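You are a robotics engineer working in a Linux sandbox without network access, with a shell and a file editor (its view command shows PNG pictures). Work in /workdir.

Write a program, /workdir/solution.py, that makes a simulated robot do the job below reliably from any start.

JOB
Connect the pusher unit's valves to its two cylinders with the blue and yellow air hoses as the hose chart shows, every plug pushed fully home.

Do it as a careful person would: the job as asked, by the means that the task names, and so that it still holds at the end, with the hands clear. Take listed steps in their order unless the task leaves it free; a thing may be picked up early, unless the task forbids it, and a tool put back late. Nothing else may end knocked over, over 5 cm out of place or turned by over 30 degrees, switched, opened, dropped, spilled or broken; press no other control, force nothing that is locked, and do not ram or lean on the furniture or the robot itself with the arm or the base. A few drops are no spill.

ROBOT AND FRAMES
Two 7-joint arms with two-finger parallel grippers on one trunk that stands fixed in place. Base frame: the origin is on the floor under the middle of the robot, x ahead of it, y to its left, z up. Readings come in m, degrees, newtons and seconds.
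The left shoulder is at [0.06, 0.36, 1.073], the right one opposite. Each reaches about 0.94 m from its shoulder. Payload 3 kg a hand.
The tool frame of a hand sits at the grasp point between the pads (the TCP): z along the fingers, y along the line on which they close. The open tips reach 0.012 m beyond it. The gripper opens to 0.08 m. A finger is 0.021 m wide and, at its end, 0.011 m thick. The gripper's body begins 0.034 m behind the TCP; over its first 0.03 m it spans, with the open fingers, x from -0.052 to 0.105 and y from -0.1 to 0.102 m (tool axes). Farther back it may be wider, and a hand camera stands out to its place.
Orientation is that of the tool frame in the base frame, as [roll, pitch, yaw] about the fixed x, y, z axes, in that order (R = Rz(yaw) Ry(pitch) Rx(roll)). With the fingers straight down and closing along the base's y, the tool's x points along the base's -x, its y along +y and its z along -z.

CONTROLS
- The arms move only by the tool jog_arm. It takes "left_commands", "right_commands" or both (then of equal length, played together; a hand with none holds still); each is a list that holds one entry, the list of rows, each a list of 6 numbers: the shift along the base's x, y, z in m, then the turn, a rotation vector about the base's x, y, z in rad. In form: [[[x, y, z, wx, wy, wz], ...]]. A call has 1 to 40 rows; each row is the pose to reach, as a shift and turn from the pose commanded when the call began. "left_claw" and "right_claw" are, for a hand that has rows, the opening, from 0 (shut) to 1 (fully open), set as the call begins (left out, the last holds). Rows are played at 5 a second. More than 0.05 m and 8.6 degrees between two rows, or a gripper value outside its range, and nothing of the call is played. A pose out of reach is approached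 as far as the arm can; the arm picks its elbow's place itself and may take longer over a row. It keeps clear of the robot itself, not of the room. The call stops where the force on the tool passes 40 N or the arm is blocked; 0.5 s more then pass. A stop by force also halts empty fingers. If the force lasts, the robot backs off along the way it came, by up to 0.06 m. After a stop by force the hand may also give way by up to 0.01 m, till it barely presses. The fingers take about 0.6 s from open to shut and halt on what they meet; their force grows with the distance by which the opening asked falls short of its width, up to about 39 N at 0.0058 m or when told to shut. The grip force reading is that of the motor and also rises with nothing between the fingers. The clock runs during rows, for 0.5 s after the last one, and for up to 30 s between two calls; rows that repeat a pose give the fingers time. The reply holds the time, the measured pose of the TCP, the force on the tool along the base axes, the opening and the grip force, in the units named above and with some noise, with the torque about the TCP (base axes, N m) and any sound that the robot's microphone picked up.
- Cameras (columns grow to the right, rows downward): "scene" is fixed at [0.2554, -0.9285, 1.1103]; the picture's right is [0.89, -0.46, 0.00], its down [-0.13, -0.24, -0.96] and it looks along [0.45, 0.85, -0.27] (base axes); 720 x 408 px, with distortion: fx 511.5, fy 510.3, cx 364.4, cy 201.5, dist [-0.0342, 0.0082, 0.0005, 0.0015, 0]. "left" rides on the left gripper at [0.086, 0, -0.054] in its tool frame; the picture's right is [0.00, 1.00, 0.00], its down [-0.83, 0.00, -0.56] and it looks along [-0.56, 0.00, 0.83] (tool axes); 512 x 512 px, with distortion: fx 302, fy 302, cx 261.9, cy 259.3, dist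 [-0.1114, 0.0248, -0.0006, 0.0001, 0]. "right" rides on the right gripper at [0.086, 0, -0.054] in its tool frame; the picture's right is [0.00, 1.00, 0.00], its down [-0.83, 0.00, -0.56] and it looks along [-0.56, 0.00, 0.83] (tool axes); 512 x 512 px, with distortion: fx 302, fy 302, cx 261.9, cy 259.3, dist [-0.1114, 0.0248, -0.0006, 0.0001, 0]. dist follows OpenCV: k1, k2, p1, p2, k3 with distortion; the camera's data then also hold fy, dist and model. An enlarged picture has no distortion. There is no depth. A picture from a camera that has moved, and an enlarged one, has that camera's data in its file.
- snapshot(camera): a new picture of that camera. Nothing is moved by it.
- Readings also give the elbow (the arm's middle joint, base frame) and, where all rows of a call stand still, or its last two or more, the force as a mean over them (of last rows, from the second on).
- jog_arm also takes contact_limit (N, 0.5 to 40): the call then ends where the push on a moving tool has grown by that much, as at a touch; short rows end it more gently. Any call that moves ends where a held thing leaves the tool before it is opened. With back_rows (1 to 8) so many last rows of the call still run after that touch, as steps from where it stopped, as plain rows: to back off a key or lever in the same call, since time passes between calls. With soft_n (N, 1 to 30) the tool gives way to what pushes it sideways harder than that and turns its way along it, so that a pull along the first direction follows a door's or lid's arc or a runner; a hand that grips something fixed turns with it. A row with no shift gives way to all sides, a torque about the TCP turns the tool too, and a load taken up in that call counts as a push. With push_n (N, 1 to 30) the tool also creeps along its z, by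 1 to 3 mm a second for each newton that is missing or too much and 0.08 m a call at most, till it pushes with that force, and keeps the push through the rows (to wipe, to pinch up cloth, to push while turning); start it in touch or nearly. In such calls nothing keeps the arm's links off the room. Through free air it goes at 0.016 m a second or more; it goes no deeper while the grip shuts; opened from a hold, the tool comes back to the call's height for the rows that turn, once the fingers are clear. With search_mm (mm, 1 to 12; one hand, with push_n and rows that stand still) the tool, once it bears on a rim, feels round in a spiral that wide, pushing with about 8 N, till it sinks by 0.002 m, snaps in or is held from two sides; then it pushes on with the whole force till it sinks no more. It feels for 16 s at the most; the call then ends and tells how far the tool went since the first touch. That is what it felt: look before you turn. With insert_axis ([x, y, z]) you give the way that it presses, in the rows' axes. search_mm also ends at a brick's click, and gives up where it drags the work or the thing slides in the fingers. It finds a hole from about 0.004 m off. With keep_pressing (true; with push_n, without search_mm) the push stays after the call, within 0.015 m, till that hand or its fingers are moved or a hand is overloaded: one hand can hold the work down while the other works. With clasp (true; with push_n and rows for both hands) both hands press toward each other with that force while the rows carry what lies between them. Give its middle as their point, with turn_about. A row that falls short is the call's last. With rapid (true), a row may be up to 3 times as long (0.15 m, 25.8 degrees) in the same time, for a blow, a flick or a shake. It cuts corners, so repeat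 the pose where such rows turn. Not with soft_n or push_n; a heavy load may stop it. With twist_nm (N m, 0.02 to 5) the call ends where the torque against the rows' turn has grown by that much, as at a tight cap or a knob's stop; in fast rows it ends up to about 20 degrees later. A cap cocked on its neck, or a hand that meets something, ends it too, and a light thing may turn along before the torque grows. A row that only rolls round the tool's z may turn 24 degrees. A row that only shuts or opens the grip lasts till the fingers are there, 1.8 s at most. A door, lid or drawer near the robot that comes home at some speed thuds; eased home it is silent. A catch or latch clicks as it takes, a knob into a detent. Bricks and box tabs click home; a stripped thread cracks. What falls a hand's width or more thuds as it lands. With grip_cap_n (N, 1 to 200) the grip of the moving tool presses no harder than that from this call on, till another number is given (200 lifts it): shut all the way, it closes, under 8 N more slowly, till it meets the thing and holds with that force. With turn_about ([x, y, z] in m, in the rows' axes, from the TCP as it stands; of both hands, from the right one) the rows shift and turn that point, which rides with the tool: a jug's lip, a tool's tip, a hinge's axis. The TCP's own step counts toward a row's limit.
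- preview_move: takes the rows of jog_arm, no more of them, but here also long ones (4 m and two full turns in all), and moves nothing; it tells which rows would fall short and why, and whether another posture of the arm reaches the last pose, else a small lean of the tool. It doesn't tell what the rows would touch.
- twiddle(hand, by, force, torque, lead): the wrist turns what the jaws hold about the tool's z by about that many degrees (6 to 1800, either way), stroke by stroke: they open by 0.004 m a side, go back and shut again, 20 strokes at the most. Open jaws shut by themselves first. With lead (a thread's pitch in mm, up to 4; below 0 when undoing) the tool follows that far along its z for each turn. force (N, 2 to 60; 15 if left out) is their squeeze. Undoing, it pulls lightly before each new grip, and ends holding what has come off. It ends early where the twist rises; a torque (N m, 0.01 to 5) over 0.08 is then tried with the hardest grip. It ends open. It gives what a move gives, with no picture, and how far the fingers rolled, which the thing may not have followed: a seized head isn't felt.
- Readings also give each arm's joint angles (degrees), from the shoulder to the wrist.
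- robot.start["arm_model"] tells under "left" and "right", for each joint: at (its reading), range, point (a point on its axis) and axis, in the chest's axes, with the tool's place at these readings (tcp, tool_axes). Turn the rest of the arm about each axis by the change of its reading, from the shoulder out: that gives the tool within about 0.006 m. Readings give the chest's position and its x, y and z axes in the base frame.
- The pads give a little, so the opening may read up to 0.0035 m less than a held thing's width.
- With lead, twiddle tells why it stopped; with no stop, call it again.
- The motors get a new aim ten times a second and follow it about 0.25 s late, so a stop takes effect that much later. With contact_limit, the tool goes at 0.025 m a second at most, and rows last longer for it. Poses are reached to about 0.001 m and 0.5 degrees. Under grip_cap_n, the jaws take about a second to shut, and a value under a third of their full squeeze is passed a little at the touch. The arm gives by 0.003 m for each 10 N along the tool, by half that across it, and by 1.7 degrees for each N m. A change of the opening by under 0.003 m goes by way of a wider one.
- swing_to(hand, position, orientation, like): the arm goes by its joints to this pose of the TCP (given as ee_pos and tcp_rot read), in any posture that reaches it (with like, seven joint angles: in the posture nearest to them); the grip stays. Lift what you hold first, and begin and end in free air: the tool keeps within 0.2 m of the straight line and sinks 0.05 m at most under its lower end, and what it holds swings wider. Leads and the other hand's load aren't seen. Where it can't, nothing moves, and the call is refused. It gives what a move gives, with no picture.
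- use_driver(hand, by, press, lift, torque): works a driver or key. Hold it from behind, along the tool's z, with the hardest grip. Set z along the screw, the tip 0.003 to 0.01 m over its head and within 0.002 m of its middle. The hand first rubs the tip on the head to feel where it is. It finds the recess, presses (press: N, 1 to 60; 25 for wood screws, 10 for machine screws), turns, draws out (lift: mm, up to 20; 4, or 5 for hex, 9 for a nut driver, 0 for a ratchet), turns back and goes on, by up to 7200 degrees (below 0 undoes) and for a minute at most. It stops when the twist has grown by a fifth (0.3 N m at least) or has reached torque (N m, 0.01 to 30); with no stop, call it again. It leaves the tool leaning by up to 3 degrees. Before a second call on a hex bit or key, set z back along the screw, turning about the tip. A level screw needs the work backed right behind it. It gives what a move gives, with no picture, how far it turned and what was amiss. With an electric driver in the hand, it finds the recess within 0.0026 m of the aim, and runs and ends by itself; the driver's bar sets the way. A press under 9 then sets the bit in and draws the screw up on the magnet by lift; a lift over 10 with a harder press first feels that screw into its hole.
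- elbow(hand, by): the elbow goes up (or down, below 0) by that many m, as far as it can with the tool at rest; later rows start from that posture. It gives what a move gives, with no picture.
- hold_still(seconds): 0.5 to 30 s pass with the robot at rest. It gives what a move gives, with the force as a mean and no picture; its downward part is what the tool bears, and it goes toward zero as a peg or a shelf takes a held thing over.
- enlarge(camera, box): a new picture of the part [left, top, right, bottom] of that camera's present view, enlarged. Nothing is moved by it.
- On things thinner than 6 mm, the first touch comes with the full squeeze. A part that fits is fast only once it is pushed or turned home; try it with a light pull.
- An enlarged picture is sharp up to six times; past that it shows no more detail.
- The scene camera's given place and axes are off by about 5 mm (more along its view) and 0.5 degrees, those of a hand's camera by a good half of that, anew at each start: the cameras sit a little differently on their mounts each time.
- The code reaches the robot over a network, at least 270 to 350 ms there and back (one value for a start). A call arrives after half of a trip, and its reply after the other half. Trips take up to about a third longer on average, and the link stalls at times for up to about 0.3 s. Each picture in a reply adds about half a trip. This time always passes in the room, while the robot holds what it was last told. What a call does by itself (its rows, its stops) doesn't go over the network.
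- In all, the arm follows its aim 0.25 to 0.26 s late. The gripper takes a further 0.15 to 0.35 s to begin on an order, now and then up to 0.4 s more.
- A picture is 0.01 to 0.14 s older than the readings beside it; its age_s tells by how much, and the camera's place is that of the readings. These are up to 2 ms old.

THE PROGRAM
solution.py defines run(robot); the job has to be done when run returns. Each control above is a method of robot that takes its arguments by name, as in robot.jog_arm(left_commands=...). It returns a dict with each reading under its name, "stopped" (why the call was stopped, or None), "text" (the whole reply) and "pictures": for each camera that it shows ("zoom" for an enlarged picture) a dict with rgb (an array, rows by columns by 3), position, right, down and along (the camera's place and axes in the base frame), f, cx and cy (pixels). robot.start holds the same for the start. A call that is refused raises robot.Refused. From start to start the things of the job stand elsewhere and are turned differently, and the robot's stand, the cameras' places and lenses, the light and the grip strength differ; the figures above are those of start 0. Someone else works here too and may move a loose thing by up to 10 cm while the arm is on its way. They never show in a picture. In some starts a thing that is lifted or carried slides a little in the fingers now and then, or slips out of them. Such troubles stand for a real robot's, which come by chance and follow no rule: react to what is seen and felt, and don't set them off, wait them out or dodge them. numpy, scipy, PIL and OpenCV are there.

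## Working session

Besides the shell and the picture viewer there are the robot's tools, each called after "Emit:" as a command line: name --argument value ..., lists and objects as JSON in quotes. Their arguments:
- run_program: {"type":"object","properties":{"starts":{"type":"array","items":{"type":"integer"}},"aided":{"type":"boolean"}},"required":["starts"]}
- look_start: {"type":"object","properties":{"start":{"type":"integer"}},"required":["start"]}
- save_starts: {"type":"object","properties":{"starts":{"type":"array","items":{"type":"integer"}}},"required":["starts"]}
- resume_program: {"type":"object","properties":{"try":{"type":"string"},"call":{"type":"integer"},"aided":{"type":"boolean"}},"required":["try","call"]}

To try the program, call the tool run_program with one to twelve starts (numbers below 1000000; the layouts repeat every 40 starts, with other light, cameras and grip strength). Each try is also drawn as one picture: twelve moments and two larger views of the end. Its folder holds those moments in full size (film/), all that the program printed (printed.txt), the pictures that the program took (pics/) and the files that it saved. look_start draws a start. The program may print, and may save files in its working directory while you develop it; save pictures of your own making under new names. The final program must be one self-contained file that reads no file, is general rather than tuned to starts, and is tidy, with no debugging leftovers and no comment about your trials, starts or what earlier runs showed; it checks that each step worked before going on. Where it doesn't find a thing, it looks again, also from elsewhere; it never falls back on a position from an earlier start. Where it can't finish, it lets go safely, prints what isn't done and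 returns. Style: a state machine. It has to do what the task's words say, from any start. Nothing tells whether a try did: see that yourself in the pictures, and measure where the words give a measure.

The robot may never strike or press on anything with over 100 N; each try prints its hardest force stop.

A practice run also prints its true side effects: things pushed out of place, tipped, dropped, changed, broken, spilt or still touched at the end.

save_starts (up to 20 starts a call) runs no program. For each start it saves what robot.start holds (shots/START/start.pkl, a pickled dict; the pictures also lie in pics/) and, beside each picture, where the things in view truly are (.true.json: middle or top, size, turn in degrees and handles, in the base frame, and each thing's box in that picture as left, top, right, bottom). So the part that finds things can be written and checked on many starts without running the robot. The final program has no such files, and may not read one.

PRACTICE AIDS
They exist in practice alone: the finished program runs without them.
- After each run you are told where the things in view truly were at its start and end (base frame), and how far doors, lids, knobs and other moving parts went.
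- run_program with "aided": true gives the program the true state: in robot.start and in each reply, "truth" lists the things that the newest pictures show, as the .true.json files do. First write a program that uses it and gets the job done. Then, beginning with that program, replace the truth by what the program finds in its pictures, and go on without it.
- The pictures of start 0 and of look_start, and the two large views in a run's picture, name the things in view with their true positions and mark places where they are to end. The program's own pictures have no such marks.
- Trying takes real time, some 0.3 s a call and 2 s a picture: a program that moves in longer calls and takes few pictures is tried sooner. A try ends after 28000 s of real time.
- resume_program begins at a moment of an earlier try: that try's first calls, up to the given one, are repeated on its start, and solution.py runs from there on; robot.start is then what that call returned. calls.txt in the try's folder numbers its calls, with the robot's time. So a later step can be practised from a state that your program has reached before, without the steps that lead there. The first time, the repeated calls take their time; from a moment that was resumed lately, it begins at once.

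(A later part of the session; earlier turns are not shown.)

View /workdir/dev/m0.png

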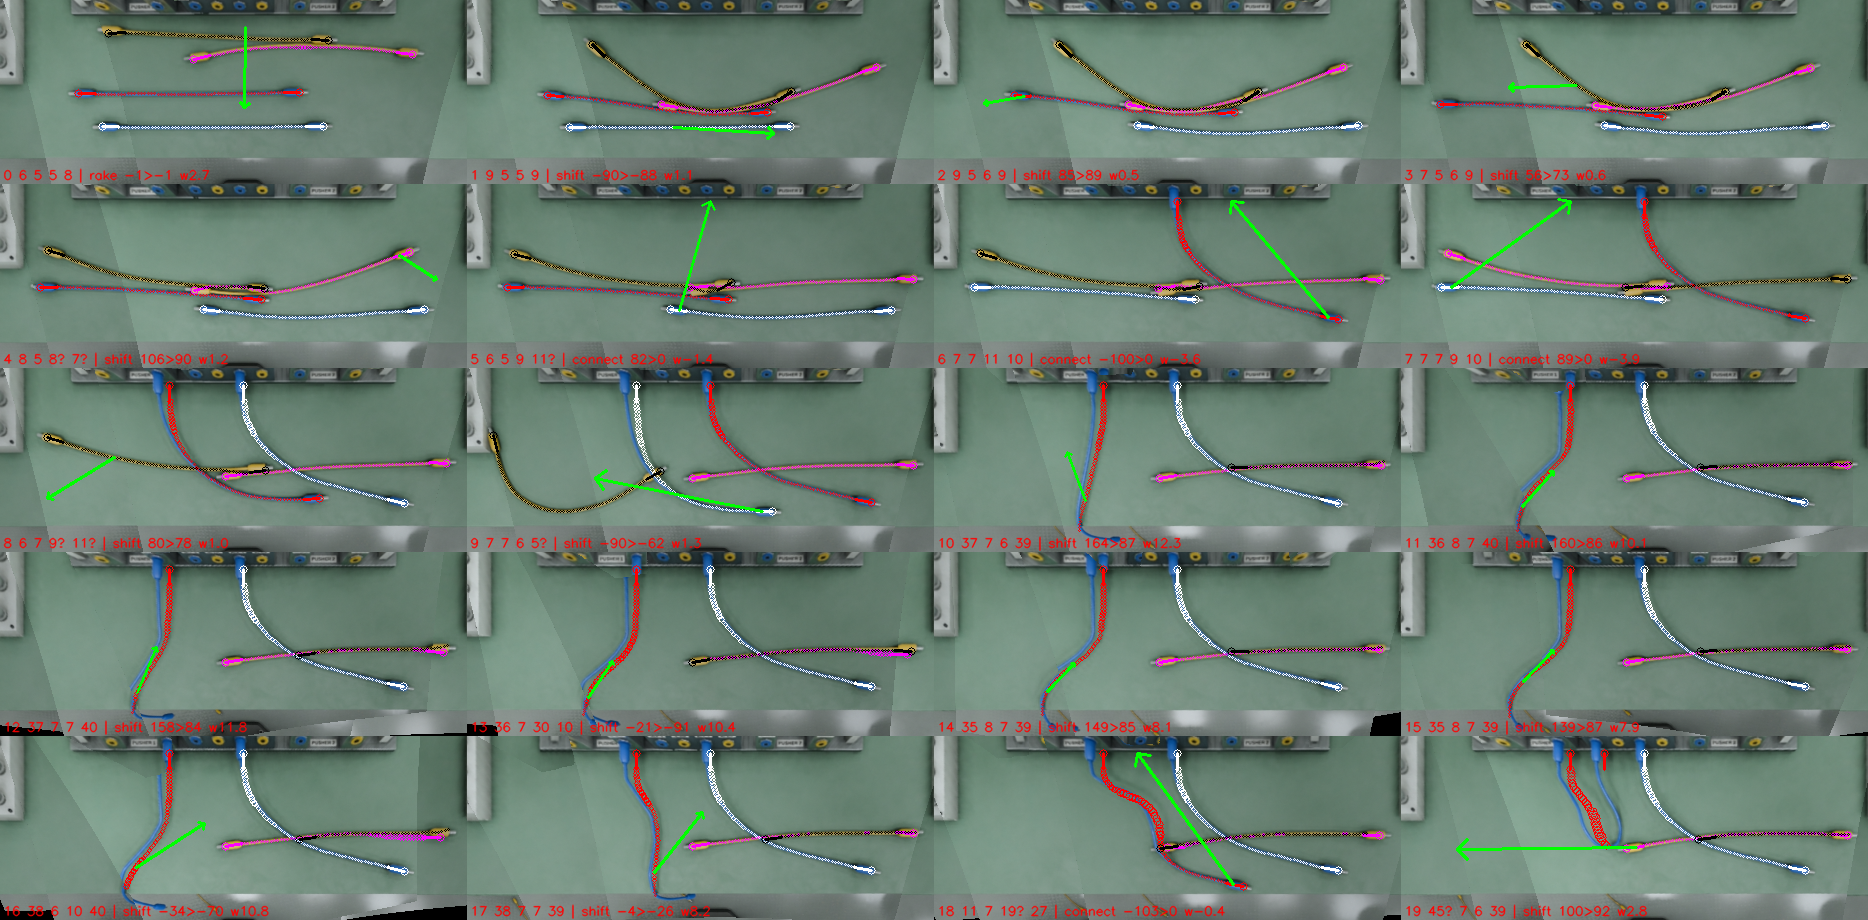

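View /workdir/dev/m.png

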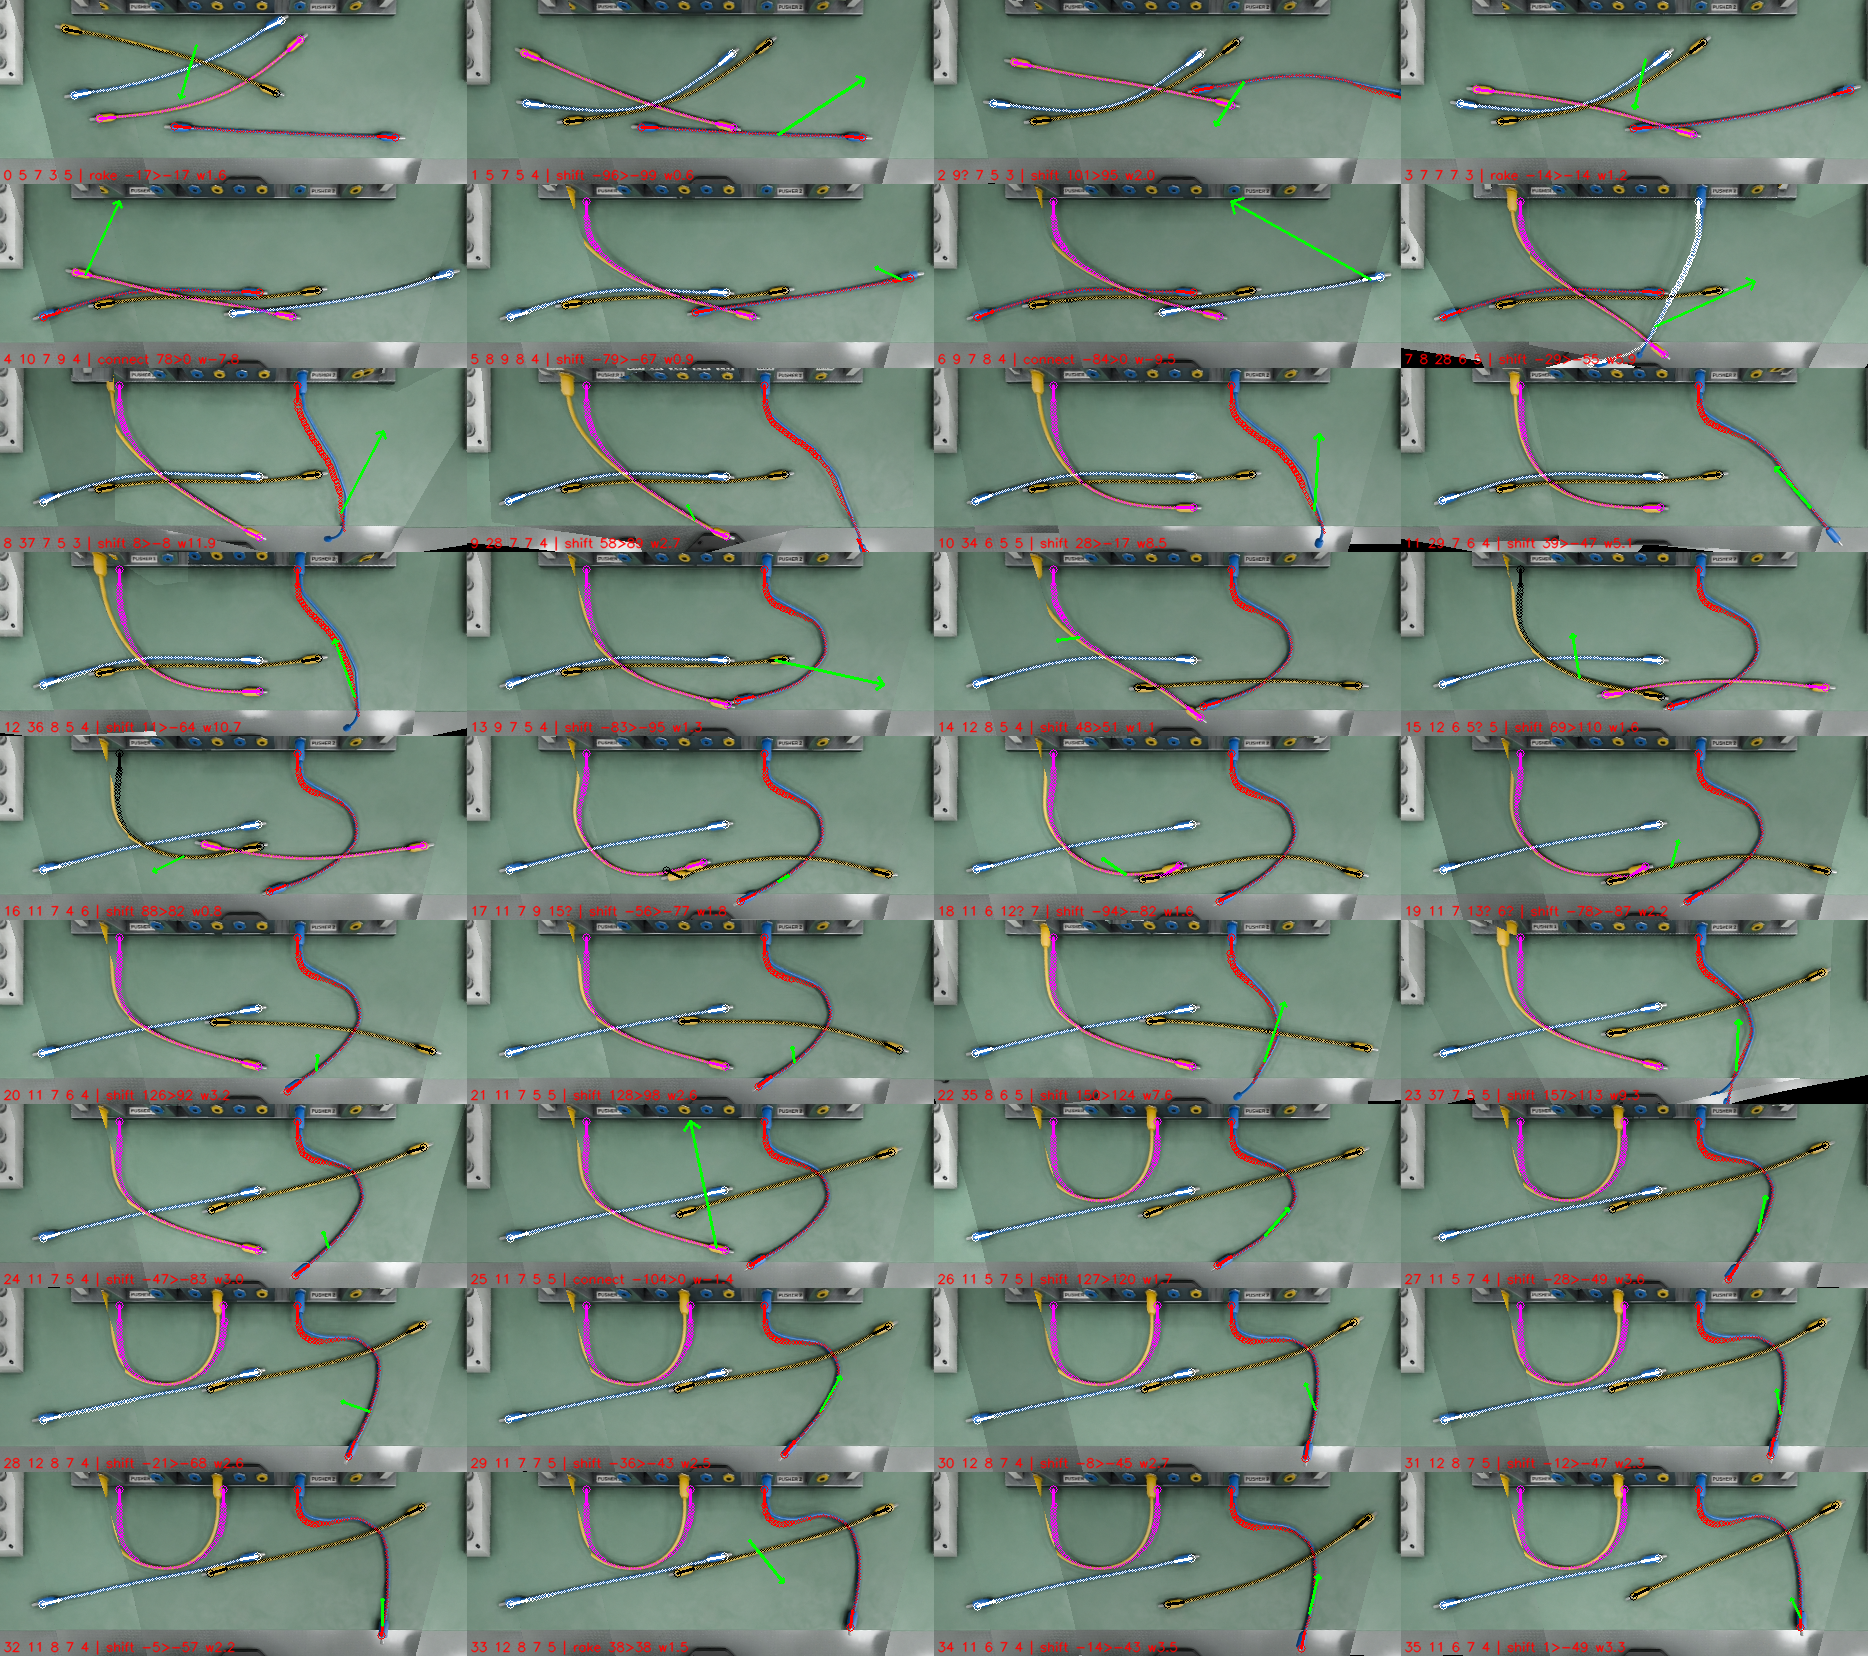

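```bash
cd /workdir && wc -l src/*.py dev/hook.py && cat dev/mk.sh && cat src/a_head.py src/b4_plan.py
```

```text
   95 src/a_head.py
  353 src/b2_hoses.py
   86 src/b3_bench.py
  358 src/b4_plan.py
  168 src/b_view.py
  111 src/c_arm.py
  318 src/d_job.py
   66 dev/hook.py
 1555 total
#!/bin/bash
cd /workdir; bash dev/build.sh; cat dev/lib.py dev/hook.py > solution.py; python3 -c "import ast;ast.parse(open('solution.py').read())"; python3 -m pyflakes dev/lib.py 2>/dev/null
exit 0
"""Connects the pusher unit's valves to its cylinders with the four air hoses.

The right arm does the work and its hand camera does the looking; the left arm
stands aside. All planning is done in the unit's own frame, which is found from
the eight coloured port rings: the origin is in the middle of the row of ports,
x points into the ports, y along the row to the left, z up.
"""
from dataclasses import dataclass
from itertools import combinations

import cv2
import numpy as np
from scipy.ndimage import minimum_filter1d
from scipy.optimize import least_squares
from scipy.spatial import cKDTree
from scipy.spatial.transform import Rotation

BLUE, YELLOW = 0, 1

# The unit's ports: place along the row (m) and colour.
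PORTS = {
    "pusher 1 BACK": (0.205, YELLOW), "pusher 1 OUT": (0.115, BLUE),
    "1A": (0.054, BLUE), "1B": (0.018, YELLOW), "2A": (-0.018, BLUE), "2B": (-0.054, YELLOW),
    "pusher 2 OUT": (-0.115, BLUE), "pusher 2 BACK": (-0.205, YELLOW),
}
# The hose chart: from valve to cylinder.
CHART = [("1A", "pusher 1 OUT"), ("1B", "pusher 1 BACK"), ("2A", "pusher 2 OUT"), ("2B", "pusher 2 BACK")]
VALVES = [valve for valve, _ in CHART]
PARTNER = {a: b for pair in CHART for a, b in (pair, pair[::-1])}

TABLE = -0.035                  # the table top in the unit's frame
RING_R = 0.0085
BARREL_R, BARREL, SHOULDER, NECK_R, STEM = 0.007, 0.030, 0.024, 0.0045, 0.013
TUBE_R, TUBE = 0.0025, 0.342    # the tube runs from one barrel's back to the other's
SHOULDER_PLACE = np.array([0.06, -0.36, 1.073])     # of the right arm, in the base frame


# ---------------------------------------------------------------- geometry

def turn(axis, degrees):
    return Rotation.from_euler(axis, degrees, degrees=True).as_matrix()


def hand_axes(yaw, tilt=0.0):
    """Tool axes with the fingers down and tipped forward by tilt, the camera behind them."""
    return np.stack([-direction(yaw, tilt), direction(yaw + 90.0, 0.0 * tilt), direction(yaw, tilt - 90.0)], -1)


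def direction(heading, pitch=0.0):
    h, p = np.broadcast_arrays(np.radians(heading), np.radians(pitch))
    return np.stack([np.cos(p) * np.cos(h), np.cos(p) * np.sin(h), np.sin(p)], -1)


def wrap(degrees):
    return (degrees + 180.0) % 360.0 - 180.0


def box_corners(x, y, z):
    return np.array([[a, b, c] for a in x for b in y for c in z], float)


def port_place(name):
    return np.array([0.0, PORTS[name][0], 0.0])


@dataclass
class Frame:
    """A place and axes, given in an outer frame."""
    p: np.ndarray
    R: np.ndarray

    def outer(self, points):
        return points @ self.R.T + self.p

    def inner(self, points):
        return (points - self.p) @ self.R

    def __matmul__(self, other):
        return Frame(self.outer(other.p), self.R @ other.R)

    def inverse(self):
        return Frame(-self.p @ self.R, self.R.T)


IDENTITY = Frame(np.zeros(3), np.eye(3))


def tool_frame(reply, side="right"):
    return Frame(np.array(reply[side + "_ee_pos"], float), turn("xyz", reply[side + "_tcp_rot"]))


def camera_frame(picture):
    u, _, vt = np.linalg.svd(np.array([picture["right"], picture["down"], picture["along"]], float).T)
    return Frame(np.array(picture["position"], float), u @ vt)



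# ---------------------------------------------------------------- choosing the next step

SLACK_LENGTH = 0.15             # the length over which the table's friction outweighs the tube's stiffness
PLUG_FRICTION = 3.5             # a plug drags so many times harder than a like length of tube
HALF_NODES = np.arange(2 * NODES - 1) / 2
THICKNESS = np.interp(np.minimum(HALF_NODES, HALF_NODES[::-1]), [0, 0.5, 2.5, 3.5], [0.006, 0.007, 0.007, TUBE_R])
HARMLESS = 0.6                  # the harm that a connection may do without tidying being considered
WORTHWHILE = 0.5                # the least gain for which a hose is tidied


def link_angles(nodes):
    steps = np.diff(nodes, axis=-2)
    return np.unwrap(np.arctan2(steps[..., 1], steps[..., 0]), axis=-1)


def drag(nodes, held, track, anchored, aloft):
    """Where a springy hose on a rough table goes when one of its nodes is led along a track.

    held and track have one entry for each trial: the node's index, and its places and turns (x, y, degrees;
    NaN for a free turn). anchored: the first plug is in a port. aloft: so many nodes are lifted on either side.
    """
    index, links = np.arange(NODES), np.arange(NODES - 1)
    lever = LINK * ((links < index[:, None]).astype(float) - (links < held[:, None, None]))
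    bends = np.diff(np.eye(NODES - 1), axis=0)
    springs = bends.T @ (np.where((links[:-1] < 2) | (links[:-1] > NODES - 5), 30, 1)[:, None] * bends) / LINK
    friction = np.where((index < 4) | (index > NODES - 5), PLUG_FRICTION, 1.0) * LINK / SLACK_LENGTH ** 3
    friction = friction * np.where((np.abs(index - held[:, None]) < aloft) | (anchored & (index < 11)), 0.05, 1.0)
    fixed = anchored & (index < 4)
    friction[:, fixed] = 1e5
    gripped = (links == held[:, None]) | (links == held[:, None] - 1)
    first_angles = link_angles(nodes)
    angles = np.tile(first_angles, (len(held), 1))
    before = nodes
    for point in np.swapaxes(track, 0, 1):
        place, swing = point[:, None, :2], np.radians(point[:, 2:])
        clamp = 1e4 * gripped * np.isfinite(swing)
        slide = 0.02
        now = place + lever @ np.stack([np.cos(angles), np.sin(angles)], -1)
        for _ in range(4):
            weighted = np.swapaxes(lever * (friction / (slide + 0.001))[..., None], 1, 2)
            pull = weighted @ (now - before)
            slope = (pull[..., 1] * np.cos(angles) - pull[..., 0] * np.sin(angles) + angles @ springs
                     + clamp * (angles - first_angles - np.nan_to_num(swing)))
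            curve = (weighted @ lever) * np.cos(angles[:, None] - angles[..., None]) + springs
            curve[:, links, links] += clamp + 3.0
            angles = angles - np.clip(np.linalg.solve(curve, slope[..., None])[..., 0], -0.6, 0.6)
            now = place + lever @ np.stack([np.cos(angles), np.sin(angles)], -1)
            slide = np.linalg.norm(now - before, axis=-1)
        before = np.where(fixed[:, None], nodes, now)
    return now


def free_track(starts, ends):
    """Straight tracks on which the led node may turn freely."""
    places = np.linspace(starts, ends, 6, axis=1)[:, 1:]
    return np.concatenate([places, np.nan * places[..., :1]], -1)


def table_poses(places, yaw, tilt):
    """Hand poses with the fingertips on the table."""
    return np.stack(np.broadcast_arrays(places[..., 0], places[..., 1], touch_height(tilt), yaw, tilt), -1)


def beside(poses, points):
    """How far points lie ahead of the hand and to its left."""
    offsets = points - poses[..., None, :2]
    ahead = direction(poses[..., None, 3])
    return (offsets * ahead[..., :2]).sum(-1), offsets[..., 1] * ahead[..., 0] - offsets[..., 0] * ahead[..., 1]


def finger_margin(poses, layouts, opening, hose=None, node=None):
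    """The room between the fingers' footprint and the hoses, but for the piece around the node that they take."""
    points = np.repeat(layouts, 2, axis=-2)
    points = (points[..., 1:, :] + points[..., :-1, :]) / 2
    ahead, left = beside(poses[:, None], points)
    over = np.stack([np.abs(ahead) - 0.013, np.abs(left) - opening / 2 - 0.0115])
    room = np.hypot(*np.maximum(over, 0)) + np.minimum(over.max(0), 0) - THICKNESS - 0.001
    if hose is not None:
        room[:, hose] += np.abs(HALF_NODES - np.reshape(node, (-1, 1))) < 4
    return room.min((1, 2))


def touching(line, other):
    """From 0 to 1: whether two lines of nodes cross or lie against each other."""
    a, b = ((nodes[..., 0] + 1j * nodes[..., 1]).astype(np.complex64) for nodes in (line, other))
    return np.clip((0.015 - np.abs(a[..., :, None] - b[..., None, :]).min((-1, -2))) / 0.006, 0, 1)


def pushed(before, after):
    """How far the ends of a hose were pushed ahead, which is less sure than pulling."""
    outward = (before[[0, -1]] - before[[3, -4]]) / (3 * LINK)
    return np.maximum(((after - before)[..., [0, -1], :] * outward).sum(-1), 0)


def plug_grip(nodes, node):
    """The hand's pose for gripping the plug at this node so that it can be pushed into a port."""
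    along = nodes[..., node - 1, :] - nodes[..., node + 1, :]
    along = along if node == GRIP_NODES[0] else -along
    return table_poses(nodes[..., node, :], np.degrees(np.arctan2(along[..., 1], along[..., 0])), TILT)


def twisted(nodes, seated):
    """Whether the tail of a hose that sits in this port curls away from the partner, so that it would end crossed."""
    angles = link_angles(nodes)
    return (angles[..., -1] - angles[..., 0]) * (PORTS[PARTNER[seated]][0] - PORTS[seated][0]) > 0


def side_of(port):
    """1 for the left half of the unit, -1 for the right."""
    return np.sign(PORTS[port][0])


@dataclass
class Step:
    """The fingers go down at grip, to a node of the hose. They then bring its plug to the port (connect),
    carry the node to the goal (shift) or sweep, shut, along the table to the goal (rake)."""
    kind: str
    hose: Hose
    node: int
    grip: np.ndarray
    goal: np.ndarray = None
    port: str = None
    worth: float = 0.0


class Planner:
    """Weighs each possible step by the layout that it would leave.

    A good layout has one hose of each colour before either half of the unit, apart from the others and from the
    table's edge, with room for the fingers at its plugs. Nothing then has to be drawn out from under a loop.
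    """

    def __init__(self, bench, hoses, setbacks, rng):
        self.bench, self.hoses, self.setbacks, self.rng = bench, hoses, setbacks, rng
        nodes = np.array([hose.nodes() for hose in hoses])
        self.layout, self.heights = nodes[..., :2], nodes[..., 2]
        self.lying = self.heights < TABLE + 0.016
        self.ports = [hose.ports for hose in hoses]
        self.troubles_now = self.troubles(self.layout[None], self.ports)[0]
        self.stuck = [hose.doubtful or not all(hose.plugs) for hose in hoses]

    def grip_margin(self, poses, layouts, hose, node):
        return np.minimum.reduce([self.bench.hand_margin(poses), self.bench.table_margin(poses) - 0.006,
                                  finger_margin(poses, layouts, GAP, hose, node)])

    def hose_trouble(self, layouts, k, seated):
        """About how many steps of tidying an unfinished hose needs, if it is to serve the left half or the right.
        It first has to come away from the unit and over to its half; only then does room at its plugs count."""
        nodes, free_nodes = layouts[:, k], GRIP_NODES[bool(seated):]
        grips = [plug_grip(nodes, node) for node in free_nodes]
        reach = np.array([np.minimum(self.bench.hand_margin(grip), self.bench.table_margin(grip) - 0.006)
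                          for grip in grips])
        room = np.array([finger_margin(grip, layouts, GAP, k, node) for grip, node in zip(grips, free_nodes)])
        blocked = 0.25 - 0.25 * np.tanh((reach - 0.003) / 0.009) + np.clip(-8 * reach, 0, 1)
        crowded = 0.4 - 0.4 * np.tanh((room - 0.002) / 0.008)
        brink = np.maximum(self.bench.edge + 0.042 - nodes[..., 0].min(1), 0) / 0.03
        astray = 6 * np.maximum(0.005 - self.bench.table_margin(nodes[:, 4 * bool(seated):]), 0).sum(1)
        rest = nodes[:, 20 * bool(seated):]
        near = 22 * (np.maximum(rest[..., 0] + 0.11, 0) * (np.abs(rest[..., 1]) < 0.27)).mean(1)
        common = astray + brink * np.minimum(brink, 2) * (0.4 if seated else 1.0)
        troubles = []
        for side in (1, -1):
            inner = np.argmin(side * nodes[:, free_nodes, 1], axis=1)
            weights = np.where(np.arange(len(free_nodes))[:, None] == inner, 1.0, 0.3)
            work = near + (weights * blocked).sum(0) + 7 * np.maximum((-side * nodes[..., 1]).max(1) - 0.06, 0)
            ready = np.exp(-work)
            trouble = common + work + ready * (weights * crowded).sum(0) + 0.8 * (1 - ready)
            if seated:
                trouble += 1.5 * twisted(nodes, seated) + 50 * (side != side_of(seated))
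            troubles.append(trouble)
        return troubles

    def troubles(self, layouts, ports):
        """The trouble with each hose, when those of a colour are shared between the halves in the better way."""
        troubles = np.zeros(layouts.shape[:2])
        for colour in (BLUE, YELLOW):
            pair = [k for k, hose in enumerate(self.hoses) if hose.colour == colour]
            sides = np.array([np.outer([side != side_of(ports[k][0]) for side in (1, -1)], np.full(len(layouts), 50.0))
                              if all(ports[k]) else self.hose_trouble(layouts, k, ports[k][0]) for k in pair])
            if pair:
                ways = [sides[range(len(pair)), order[:len(pair)]] for order in ((0, 1), (1, 0))]
                troubles[:, pair] = np.where(ways[0].sum(0) < ways[1].sum(0), *ways).T
        for pair in combinations(range(len(ports)), 2):
            unfinished = [k for k in pair if not all(ports[k])]
            if unfinished:
                troubles[:, unfinished] += 0.1 * touching(layouts[:, pair[0]], layouts[:, pair[1]])[:, None]
        return troubles

    def failures(self, kind, poses):
        """How often a step of this kind has gone wrong at these places."""
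        return sum((np.linalg.norm(poses[..., :2] - step.grip[:2], axis=-1) < 0.015) * 1.0
                   for step in self.setbacks if step.kind == kind) + np.zeros(poses.shape[:-1])

    def connections(self):
        filled = self.bench.filled
        for k, hose in enumerate(self.hoses):
            seated = hose.ports[0]
            if seated:
                ports = [] if hose.doubtful or PARTNER[seated] in filled else [PARTNER[seated]]
            else:
                ports = [port for pair in CHART for port in pair
                         if PORTS[port][1] == hose.colour and not filled & set(pair)]
            for end, node in enumerate(GRIP_NODES):
                if not hose.plugs[end] or hose.ports[end] or not ports:
                    continue
                grip = plug_grip(self.layout[k], node)
                if not self.lying[k, node] or self.failures("connect", grip) > 1:
                    self.stuck[k] = True
                elif self.grip_margin(grip[None], self.layout[None], k, node)[0] > 0:
                    yield from (self.connection(k, node, grip, port) for port in ports)

    def connection(self, k, node, grip, port):
        hose, line = self.hoses[k], self.layout[k]
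        seated, y = hose.ports[0], PORTS[port][0]
        track = np.linspace([*grip[:2], 0], [-STANDOFF - GRIP_BACK, y, -grip[3]], 9)[1:]
        track = np.r_[track, [[-GRIP_BACK, y, -grip[3]]]]
        nodes = drag(line, np.array([node]), track[None], bool(seated), 14)[0]
        layout, ports = self.layout.copy(), list(self.ports)
        layout[k] = nodes if seated or node == GRIP_NODES[0] else nodes[::-1]
        ports[k] = (seated, port) if seated else (port, None)
        scooped = sum(chance * (0.4 if all(other.ports) else 1.5) * (1 if seated or abs(at - node) < 22 else 0.3)
                      for at, other, chance in hose.burdens)
        troubles = self.troubles(layout[None], ports)[0]
        covered = touching(layout, layout[k]) * [not all(ends) for ends in ports]
        hindered = np.maximum(troubles - self.troubles_now, 0) + 0.05 * troubles + covered * troubles
        hindered[k] = 0.7 * troubles[k]
        awkward = 1.5 * twisted(line, seated) if seated else 0.8 * (port not in VALVES)
        harm = (scooped + hindered.sum() + awkward + 4 * pushed(line, nodes)[int(node == GRIP_NODES[0])]
                + 0.5 * self.failures("connect", grip) + 0.5 * np.linalg.norm(track[-1, :2] - grip[:2]))
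        return Step("connect", hose, node, grip, port=port, worth=-harm)

    def weigh(self, kind, k, nodes, grips, goals, layouts, risk):
        """These ways to tidy as steps, each with its gain; k and nodes tell where each one takes hold."""
        moved = np.linalg.norm(layouts - self.layout, axis=-1)
        anchors = np.array([bool(ends[0]) for ends in self.ports])
        kink = np.degrees(np.abs(np.diff(link_angles(layouts) - link_angles(self.layout), axis=-1))).max((1, 2))
        freed = np.clip(moved[:, self.stuck][..., GRIP_NODES].max((1, 2), initial=0) / 0.05, 0, 1)
        unsure = np.minimum(0.25 * moved, 0.02)
        overhang = np.minimum(self.bench.edge + 0.02 + unsure - layouts[..., 0], unsure).max(2) * np.where(anchors, 0.3, 1)
        risk = (risk + 0.5 * self.failures(kind, grips) + 0.03 * np.maximum(kink - 12, 0)
                + 0.5 * np.linalg.norm(goals[:, :2] - grips[:, :2], axis=1) + np.abs(goals[:, 3] - grips[:, 3]) / 400
                + 300 * moved[:, anchors, :4].max((1, 2), initial=0) + 60 * np.maximum(overhang, 0).sum(1))
        worth = (self.troubles_now - self.troubles(layouts, self.ports)).sum(1) + 0.8 * freed - risk
        return [Step(kind, self.hoses[k[i]], nodes[i], grips[i], goals[i], worth=worth[i]) for i in range(len(k))]

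    def search(self, try_out, trials, spread):
        """The steps that come of these trials, and of more trials scattered round the best of them."""
        trials, steps = try_out(trials, 450)
        if not steps:
            return []
        best = trials[np.argsort([-step.worth for step in steps])[:8]]
        trials = np.tile(best, (100, 1))
        return steps + try_out(trials + spread * self.rng.standard_normal(trials.shape), 200)[1]

    def holds(self, k):
        """The nodes of a hose that can be gripped, with the hand's poses there; its plugs come up more often."""
        hose, line = self.hoses[k], self.layout[k]
        last = NODES - 6 if all(hose.plugs) else min(len(hose.path) // 2, NODES - 6)
        holds = [(node, 0.0) for node in range(8 if hose.ports[0] else 6, last)]
        holds += [(node, tilt) for node, plug in zip(GRIP_NODES, hose.plugs) if plug and not plug.port
                  for tilt in (0.0, TILT)] * 5
        nodes, tilts = np.repeat(np.reshape(holds, (-1, 2)), 2, axis=0).T
        nodes = nodes.astype(int)
        along = line[nodes + 1] - line[nodes - 1]
        yaws = wrap(np.degrees(np.arctan2(along[:, 1], along[:, 0])) + 180 * (np.arange(len(nodes)) % 2))
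        grips = table_poses(line[nodes], yaws, tilts)
        grips[:, 2] = np.where(self.lying[k, nodes], grips[:, 2], self.heights[k, nodes] + 0.005)
        usable = self.grip_margin(grips, self.layout[None], k, nodes) > np.where(np.isin(nodes, GRIP_NODES), 0, 0.002)
        return nodes[usable], grips[usable]

    def shifts(self, k):
        """Ways to carry a plug or a piece of tube of hose k to another place. A trial is a hold and a move.
        The hand turns as the hose would by itself, since a hose that is turned by force swings far."""
        line, seated = self.layout[k], self.ports[k][0]
        hold_nodes, hold_grips = self.holds(k)

        def try_out(trials, count):
            nodes, grips = hold_nodes[trials[:, 0].astype(int)], hold_grips[trials[:, 0].astype(int)]
            places = grips[:, :2] + trials[:, 1:]
            good = ((self.bench.table_margin(places) > 0.03) & (places[:, 0] > self.bench.edge + 0.035)
                    & (np.linalg.norm(trials[:, 1:], axis=1) > 0.015))
            if seated:
                good &= np.linalg.norm(places - line[3], axis=1) < 0.9 * LINK * (nodes - 3)
            trials, nodes, grips, places = (values[good][:count] for values in (trials, nodes, grips, places))
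            layouts = np.repeat(self.layout[None], len(nodes), 0)
            layouts[:, k] = drag(line, nodes, free_track(grips[:, :2], places), bool(seated), 7)
            swings = (link_angles(layouts[:, k]) - link_angles(line))[np.arange(len(nodes)), nodes]
            goals = table_poses(places, grips[:, 3] + wrap(np.degrees(swings)), grips[:, 4])
            nearer = (np.linalg.norm(grips[:, None, :2] - line[[0, -1]], axis=-1)
                      - np.linalg.norm(places[:, None] - line[[0, -1]], axis=-1)) * [not seated, 1]
            lengths = np.c_[nodes, NODES - 1 - nodes] / NODES
            risk = (9 * (np.maximum(nearer, pushed(line, layouts[:, k])) * lengths ** 2).sum(1)
                    + 0.2 * ~np.isin(nodes, GRIP_NODES))
            way = np.linspace(grips[:, :2], places, 20, axis=1)
            above = {id(other): chance for _, other, chance in self.hoses[k].burdens}
            for j, other in enumerate(self.hoses):
                if j != k:
                    risk += (0.4 * bool(other.ports[0]) + above.get(id(other), 0)) * touching(way, self.layout[j])
            good = (self.bench.hand_margin(goals) > 0.002) & (finger_margin(goals, layouts, GAP, k, nodes) > 0.002)
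            steps = self.weigh("shift", np.full(len(nodes), k), nodes, grips, goals, layouts, risk)
            return trials[good], [step for step, usable in zip(steps, good) if usable]

        if not len(hold_nodes):
            return []
        moves = np.array([(0.04, 0.04), (0.07, 0.16)] * 1000) * self.rng.standard_normal((2000, 2))
        return self.search(try_out, np.c_[self.rng.integers(len(hold_nodes), size=len(moves)), moves], (0, 0.012, 0.025))

    def rakes(self):
        """Ways to sweep what lies before the shut fingers toward the robot. A trial is a hose, its node,
        how far beyond that the fingers come down, their yaw and the length of the sweep."""
        traced = np.array([NODES if all(hose.plugs) else len(hose.path) // 2 for hose in self.hoses])

        def try_out(trials, count):
            k, nodes = trials[:, 0].astype(int), np.clip(trials[:, 1], 4, NODES - 5).astype(int)
            beyond, yaws, lengths = trials[:, 2:].T
            ahead = direction(yaws)[:, :2]
            places = self.layout[k, nodes] + beyond[:, None] * ahead
            grips = table_poses(places, yaws, np.where(places[:, 0] > -0.06, RAKE_TILT, TILT))
            goals = table_poses(grips[:, :2] - lengths[:, None] * ahead, yaws, TILT)
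            good = (self.lying[k, nodes] & (nodes < traced[k]) & (finger_margin(grips, self.layout[None], 0.0) > -0.005)
                    & (goals[:, 0] > self.bench.edge + 0.08) & (beyond > 0) & (lengths > beyond + 0.01)
                    & (self.bench.hand_margin(np.linspace(grips, goals, 8)).min(0) > 0))
            trials, k, nodes, grips, goals, lengths = (values[good][:count]
                                                       for values in (trials, k, nodes, grips, goals, lengths))
            if not len(trials):
                return trials, []
            layouts = np.repeat(self.layout[None], len(k), 0)
            risk = 30 * np.maximum(0.002 - finger_margin(grips, self.layout[None], 0.0), 0)
            for j, line in enumerate(self.layout):
                ahead, left = beside(grips, line)
                depth = np.where((np.abs(left) < 0.0125) & (ahead < 0), ahead + lengths[:, None] + 0.009, -1)
                hit = np.flatnonzero(depth.max(1) > 0)
                if all(self.ports[j]):
                    risk[hit] += 1.5
                elif len(hit):
                    held = depth[hit].argmax(1)
                    ends = line[held] - depth[hit, held, None] * direction(grips[hit, 3])[:, :2]
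                    layouts[hit, j] = drag(line, held, free_track(line[held], ends), bool(self.ports[j][0]), 0)
                    risk[hit] += np.where((held > 3) & (held < NODES - 4) & self.lying[j, held], 0.1, 1.5)
            return trials, self.weigh("rake", k, nodes, grips, goals, layouts, risk)

        hoses = self.rng.choice([k for k, ends in enumerate(self.ports) if not all(ends)], 4000)
        sweeps = self.rng.uniform((4, 0.011, -35, 0.05), (NODES - 4, 0.026, 35, 0.18), (len(hoses), 4))
        sweeps[::2, 2] *= 0.1
        return self.search(try_out, np.c_[hoses, sweeps], (0, 2, 0.002, 5, 0.015))

    def choose(self, tidied):
        """Connects where that does no harm, else tidies; the longer it has tidied, the more a step has to gain."""
        connect = max(self.connections(), key=lambda step: step.worth, default=None)
        if connect and -connect.worth < HARMLESS:
            return connect
        tidying = [step for k, ends in enumerate(self.ports) if not all(ends) for step in self.shifts(k)]
        tidy = max(tidying + self.rakes(), key=lambda step: step.worth, default=None)
        if not (connect and tidy):
            return connect or tidy
        return tidy if tidy.worth > WORTHWHILE + 0.005 * tidied ** 2 + max(0.1 * connect.worth, -0.2) else connect
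```

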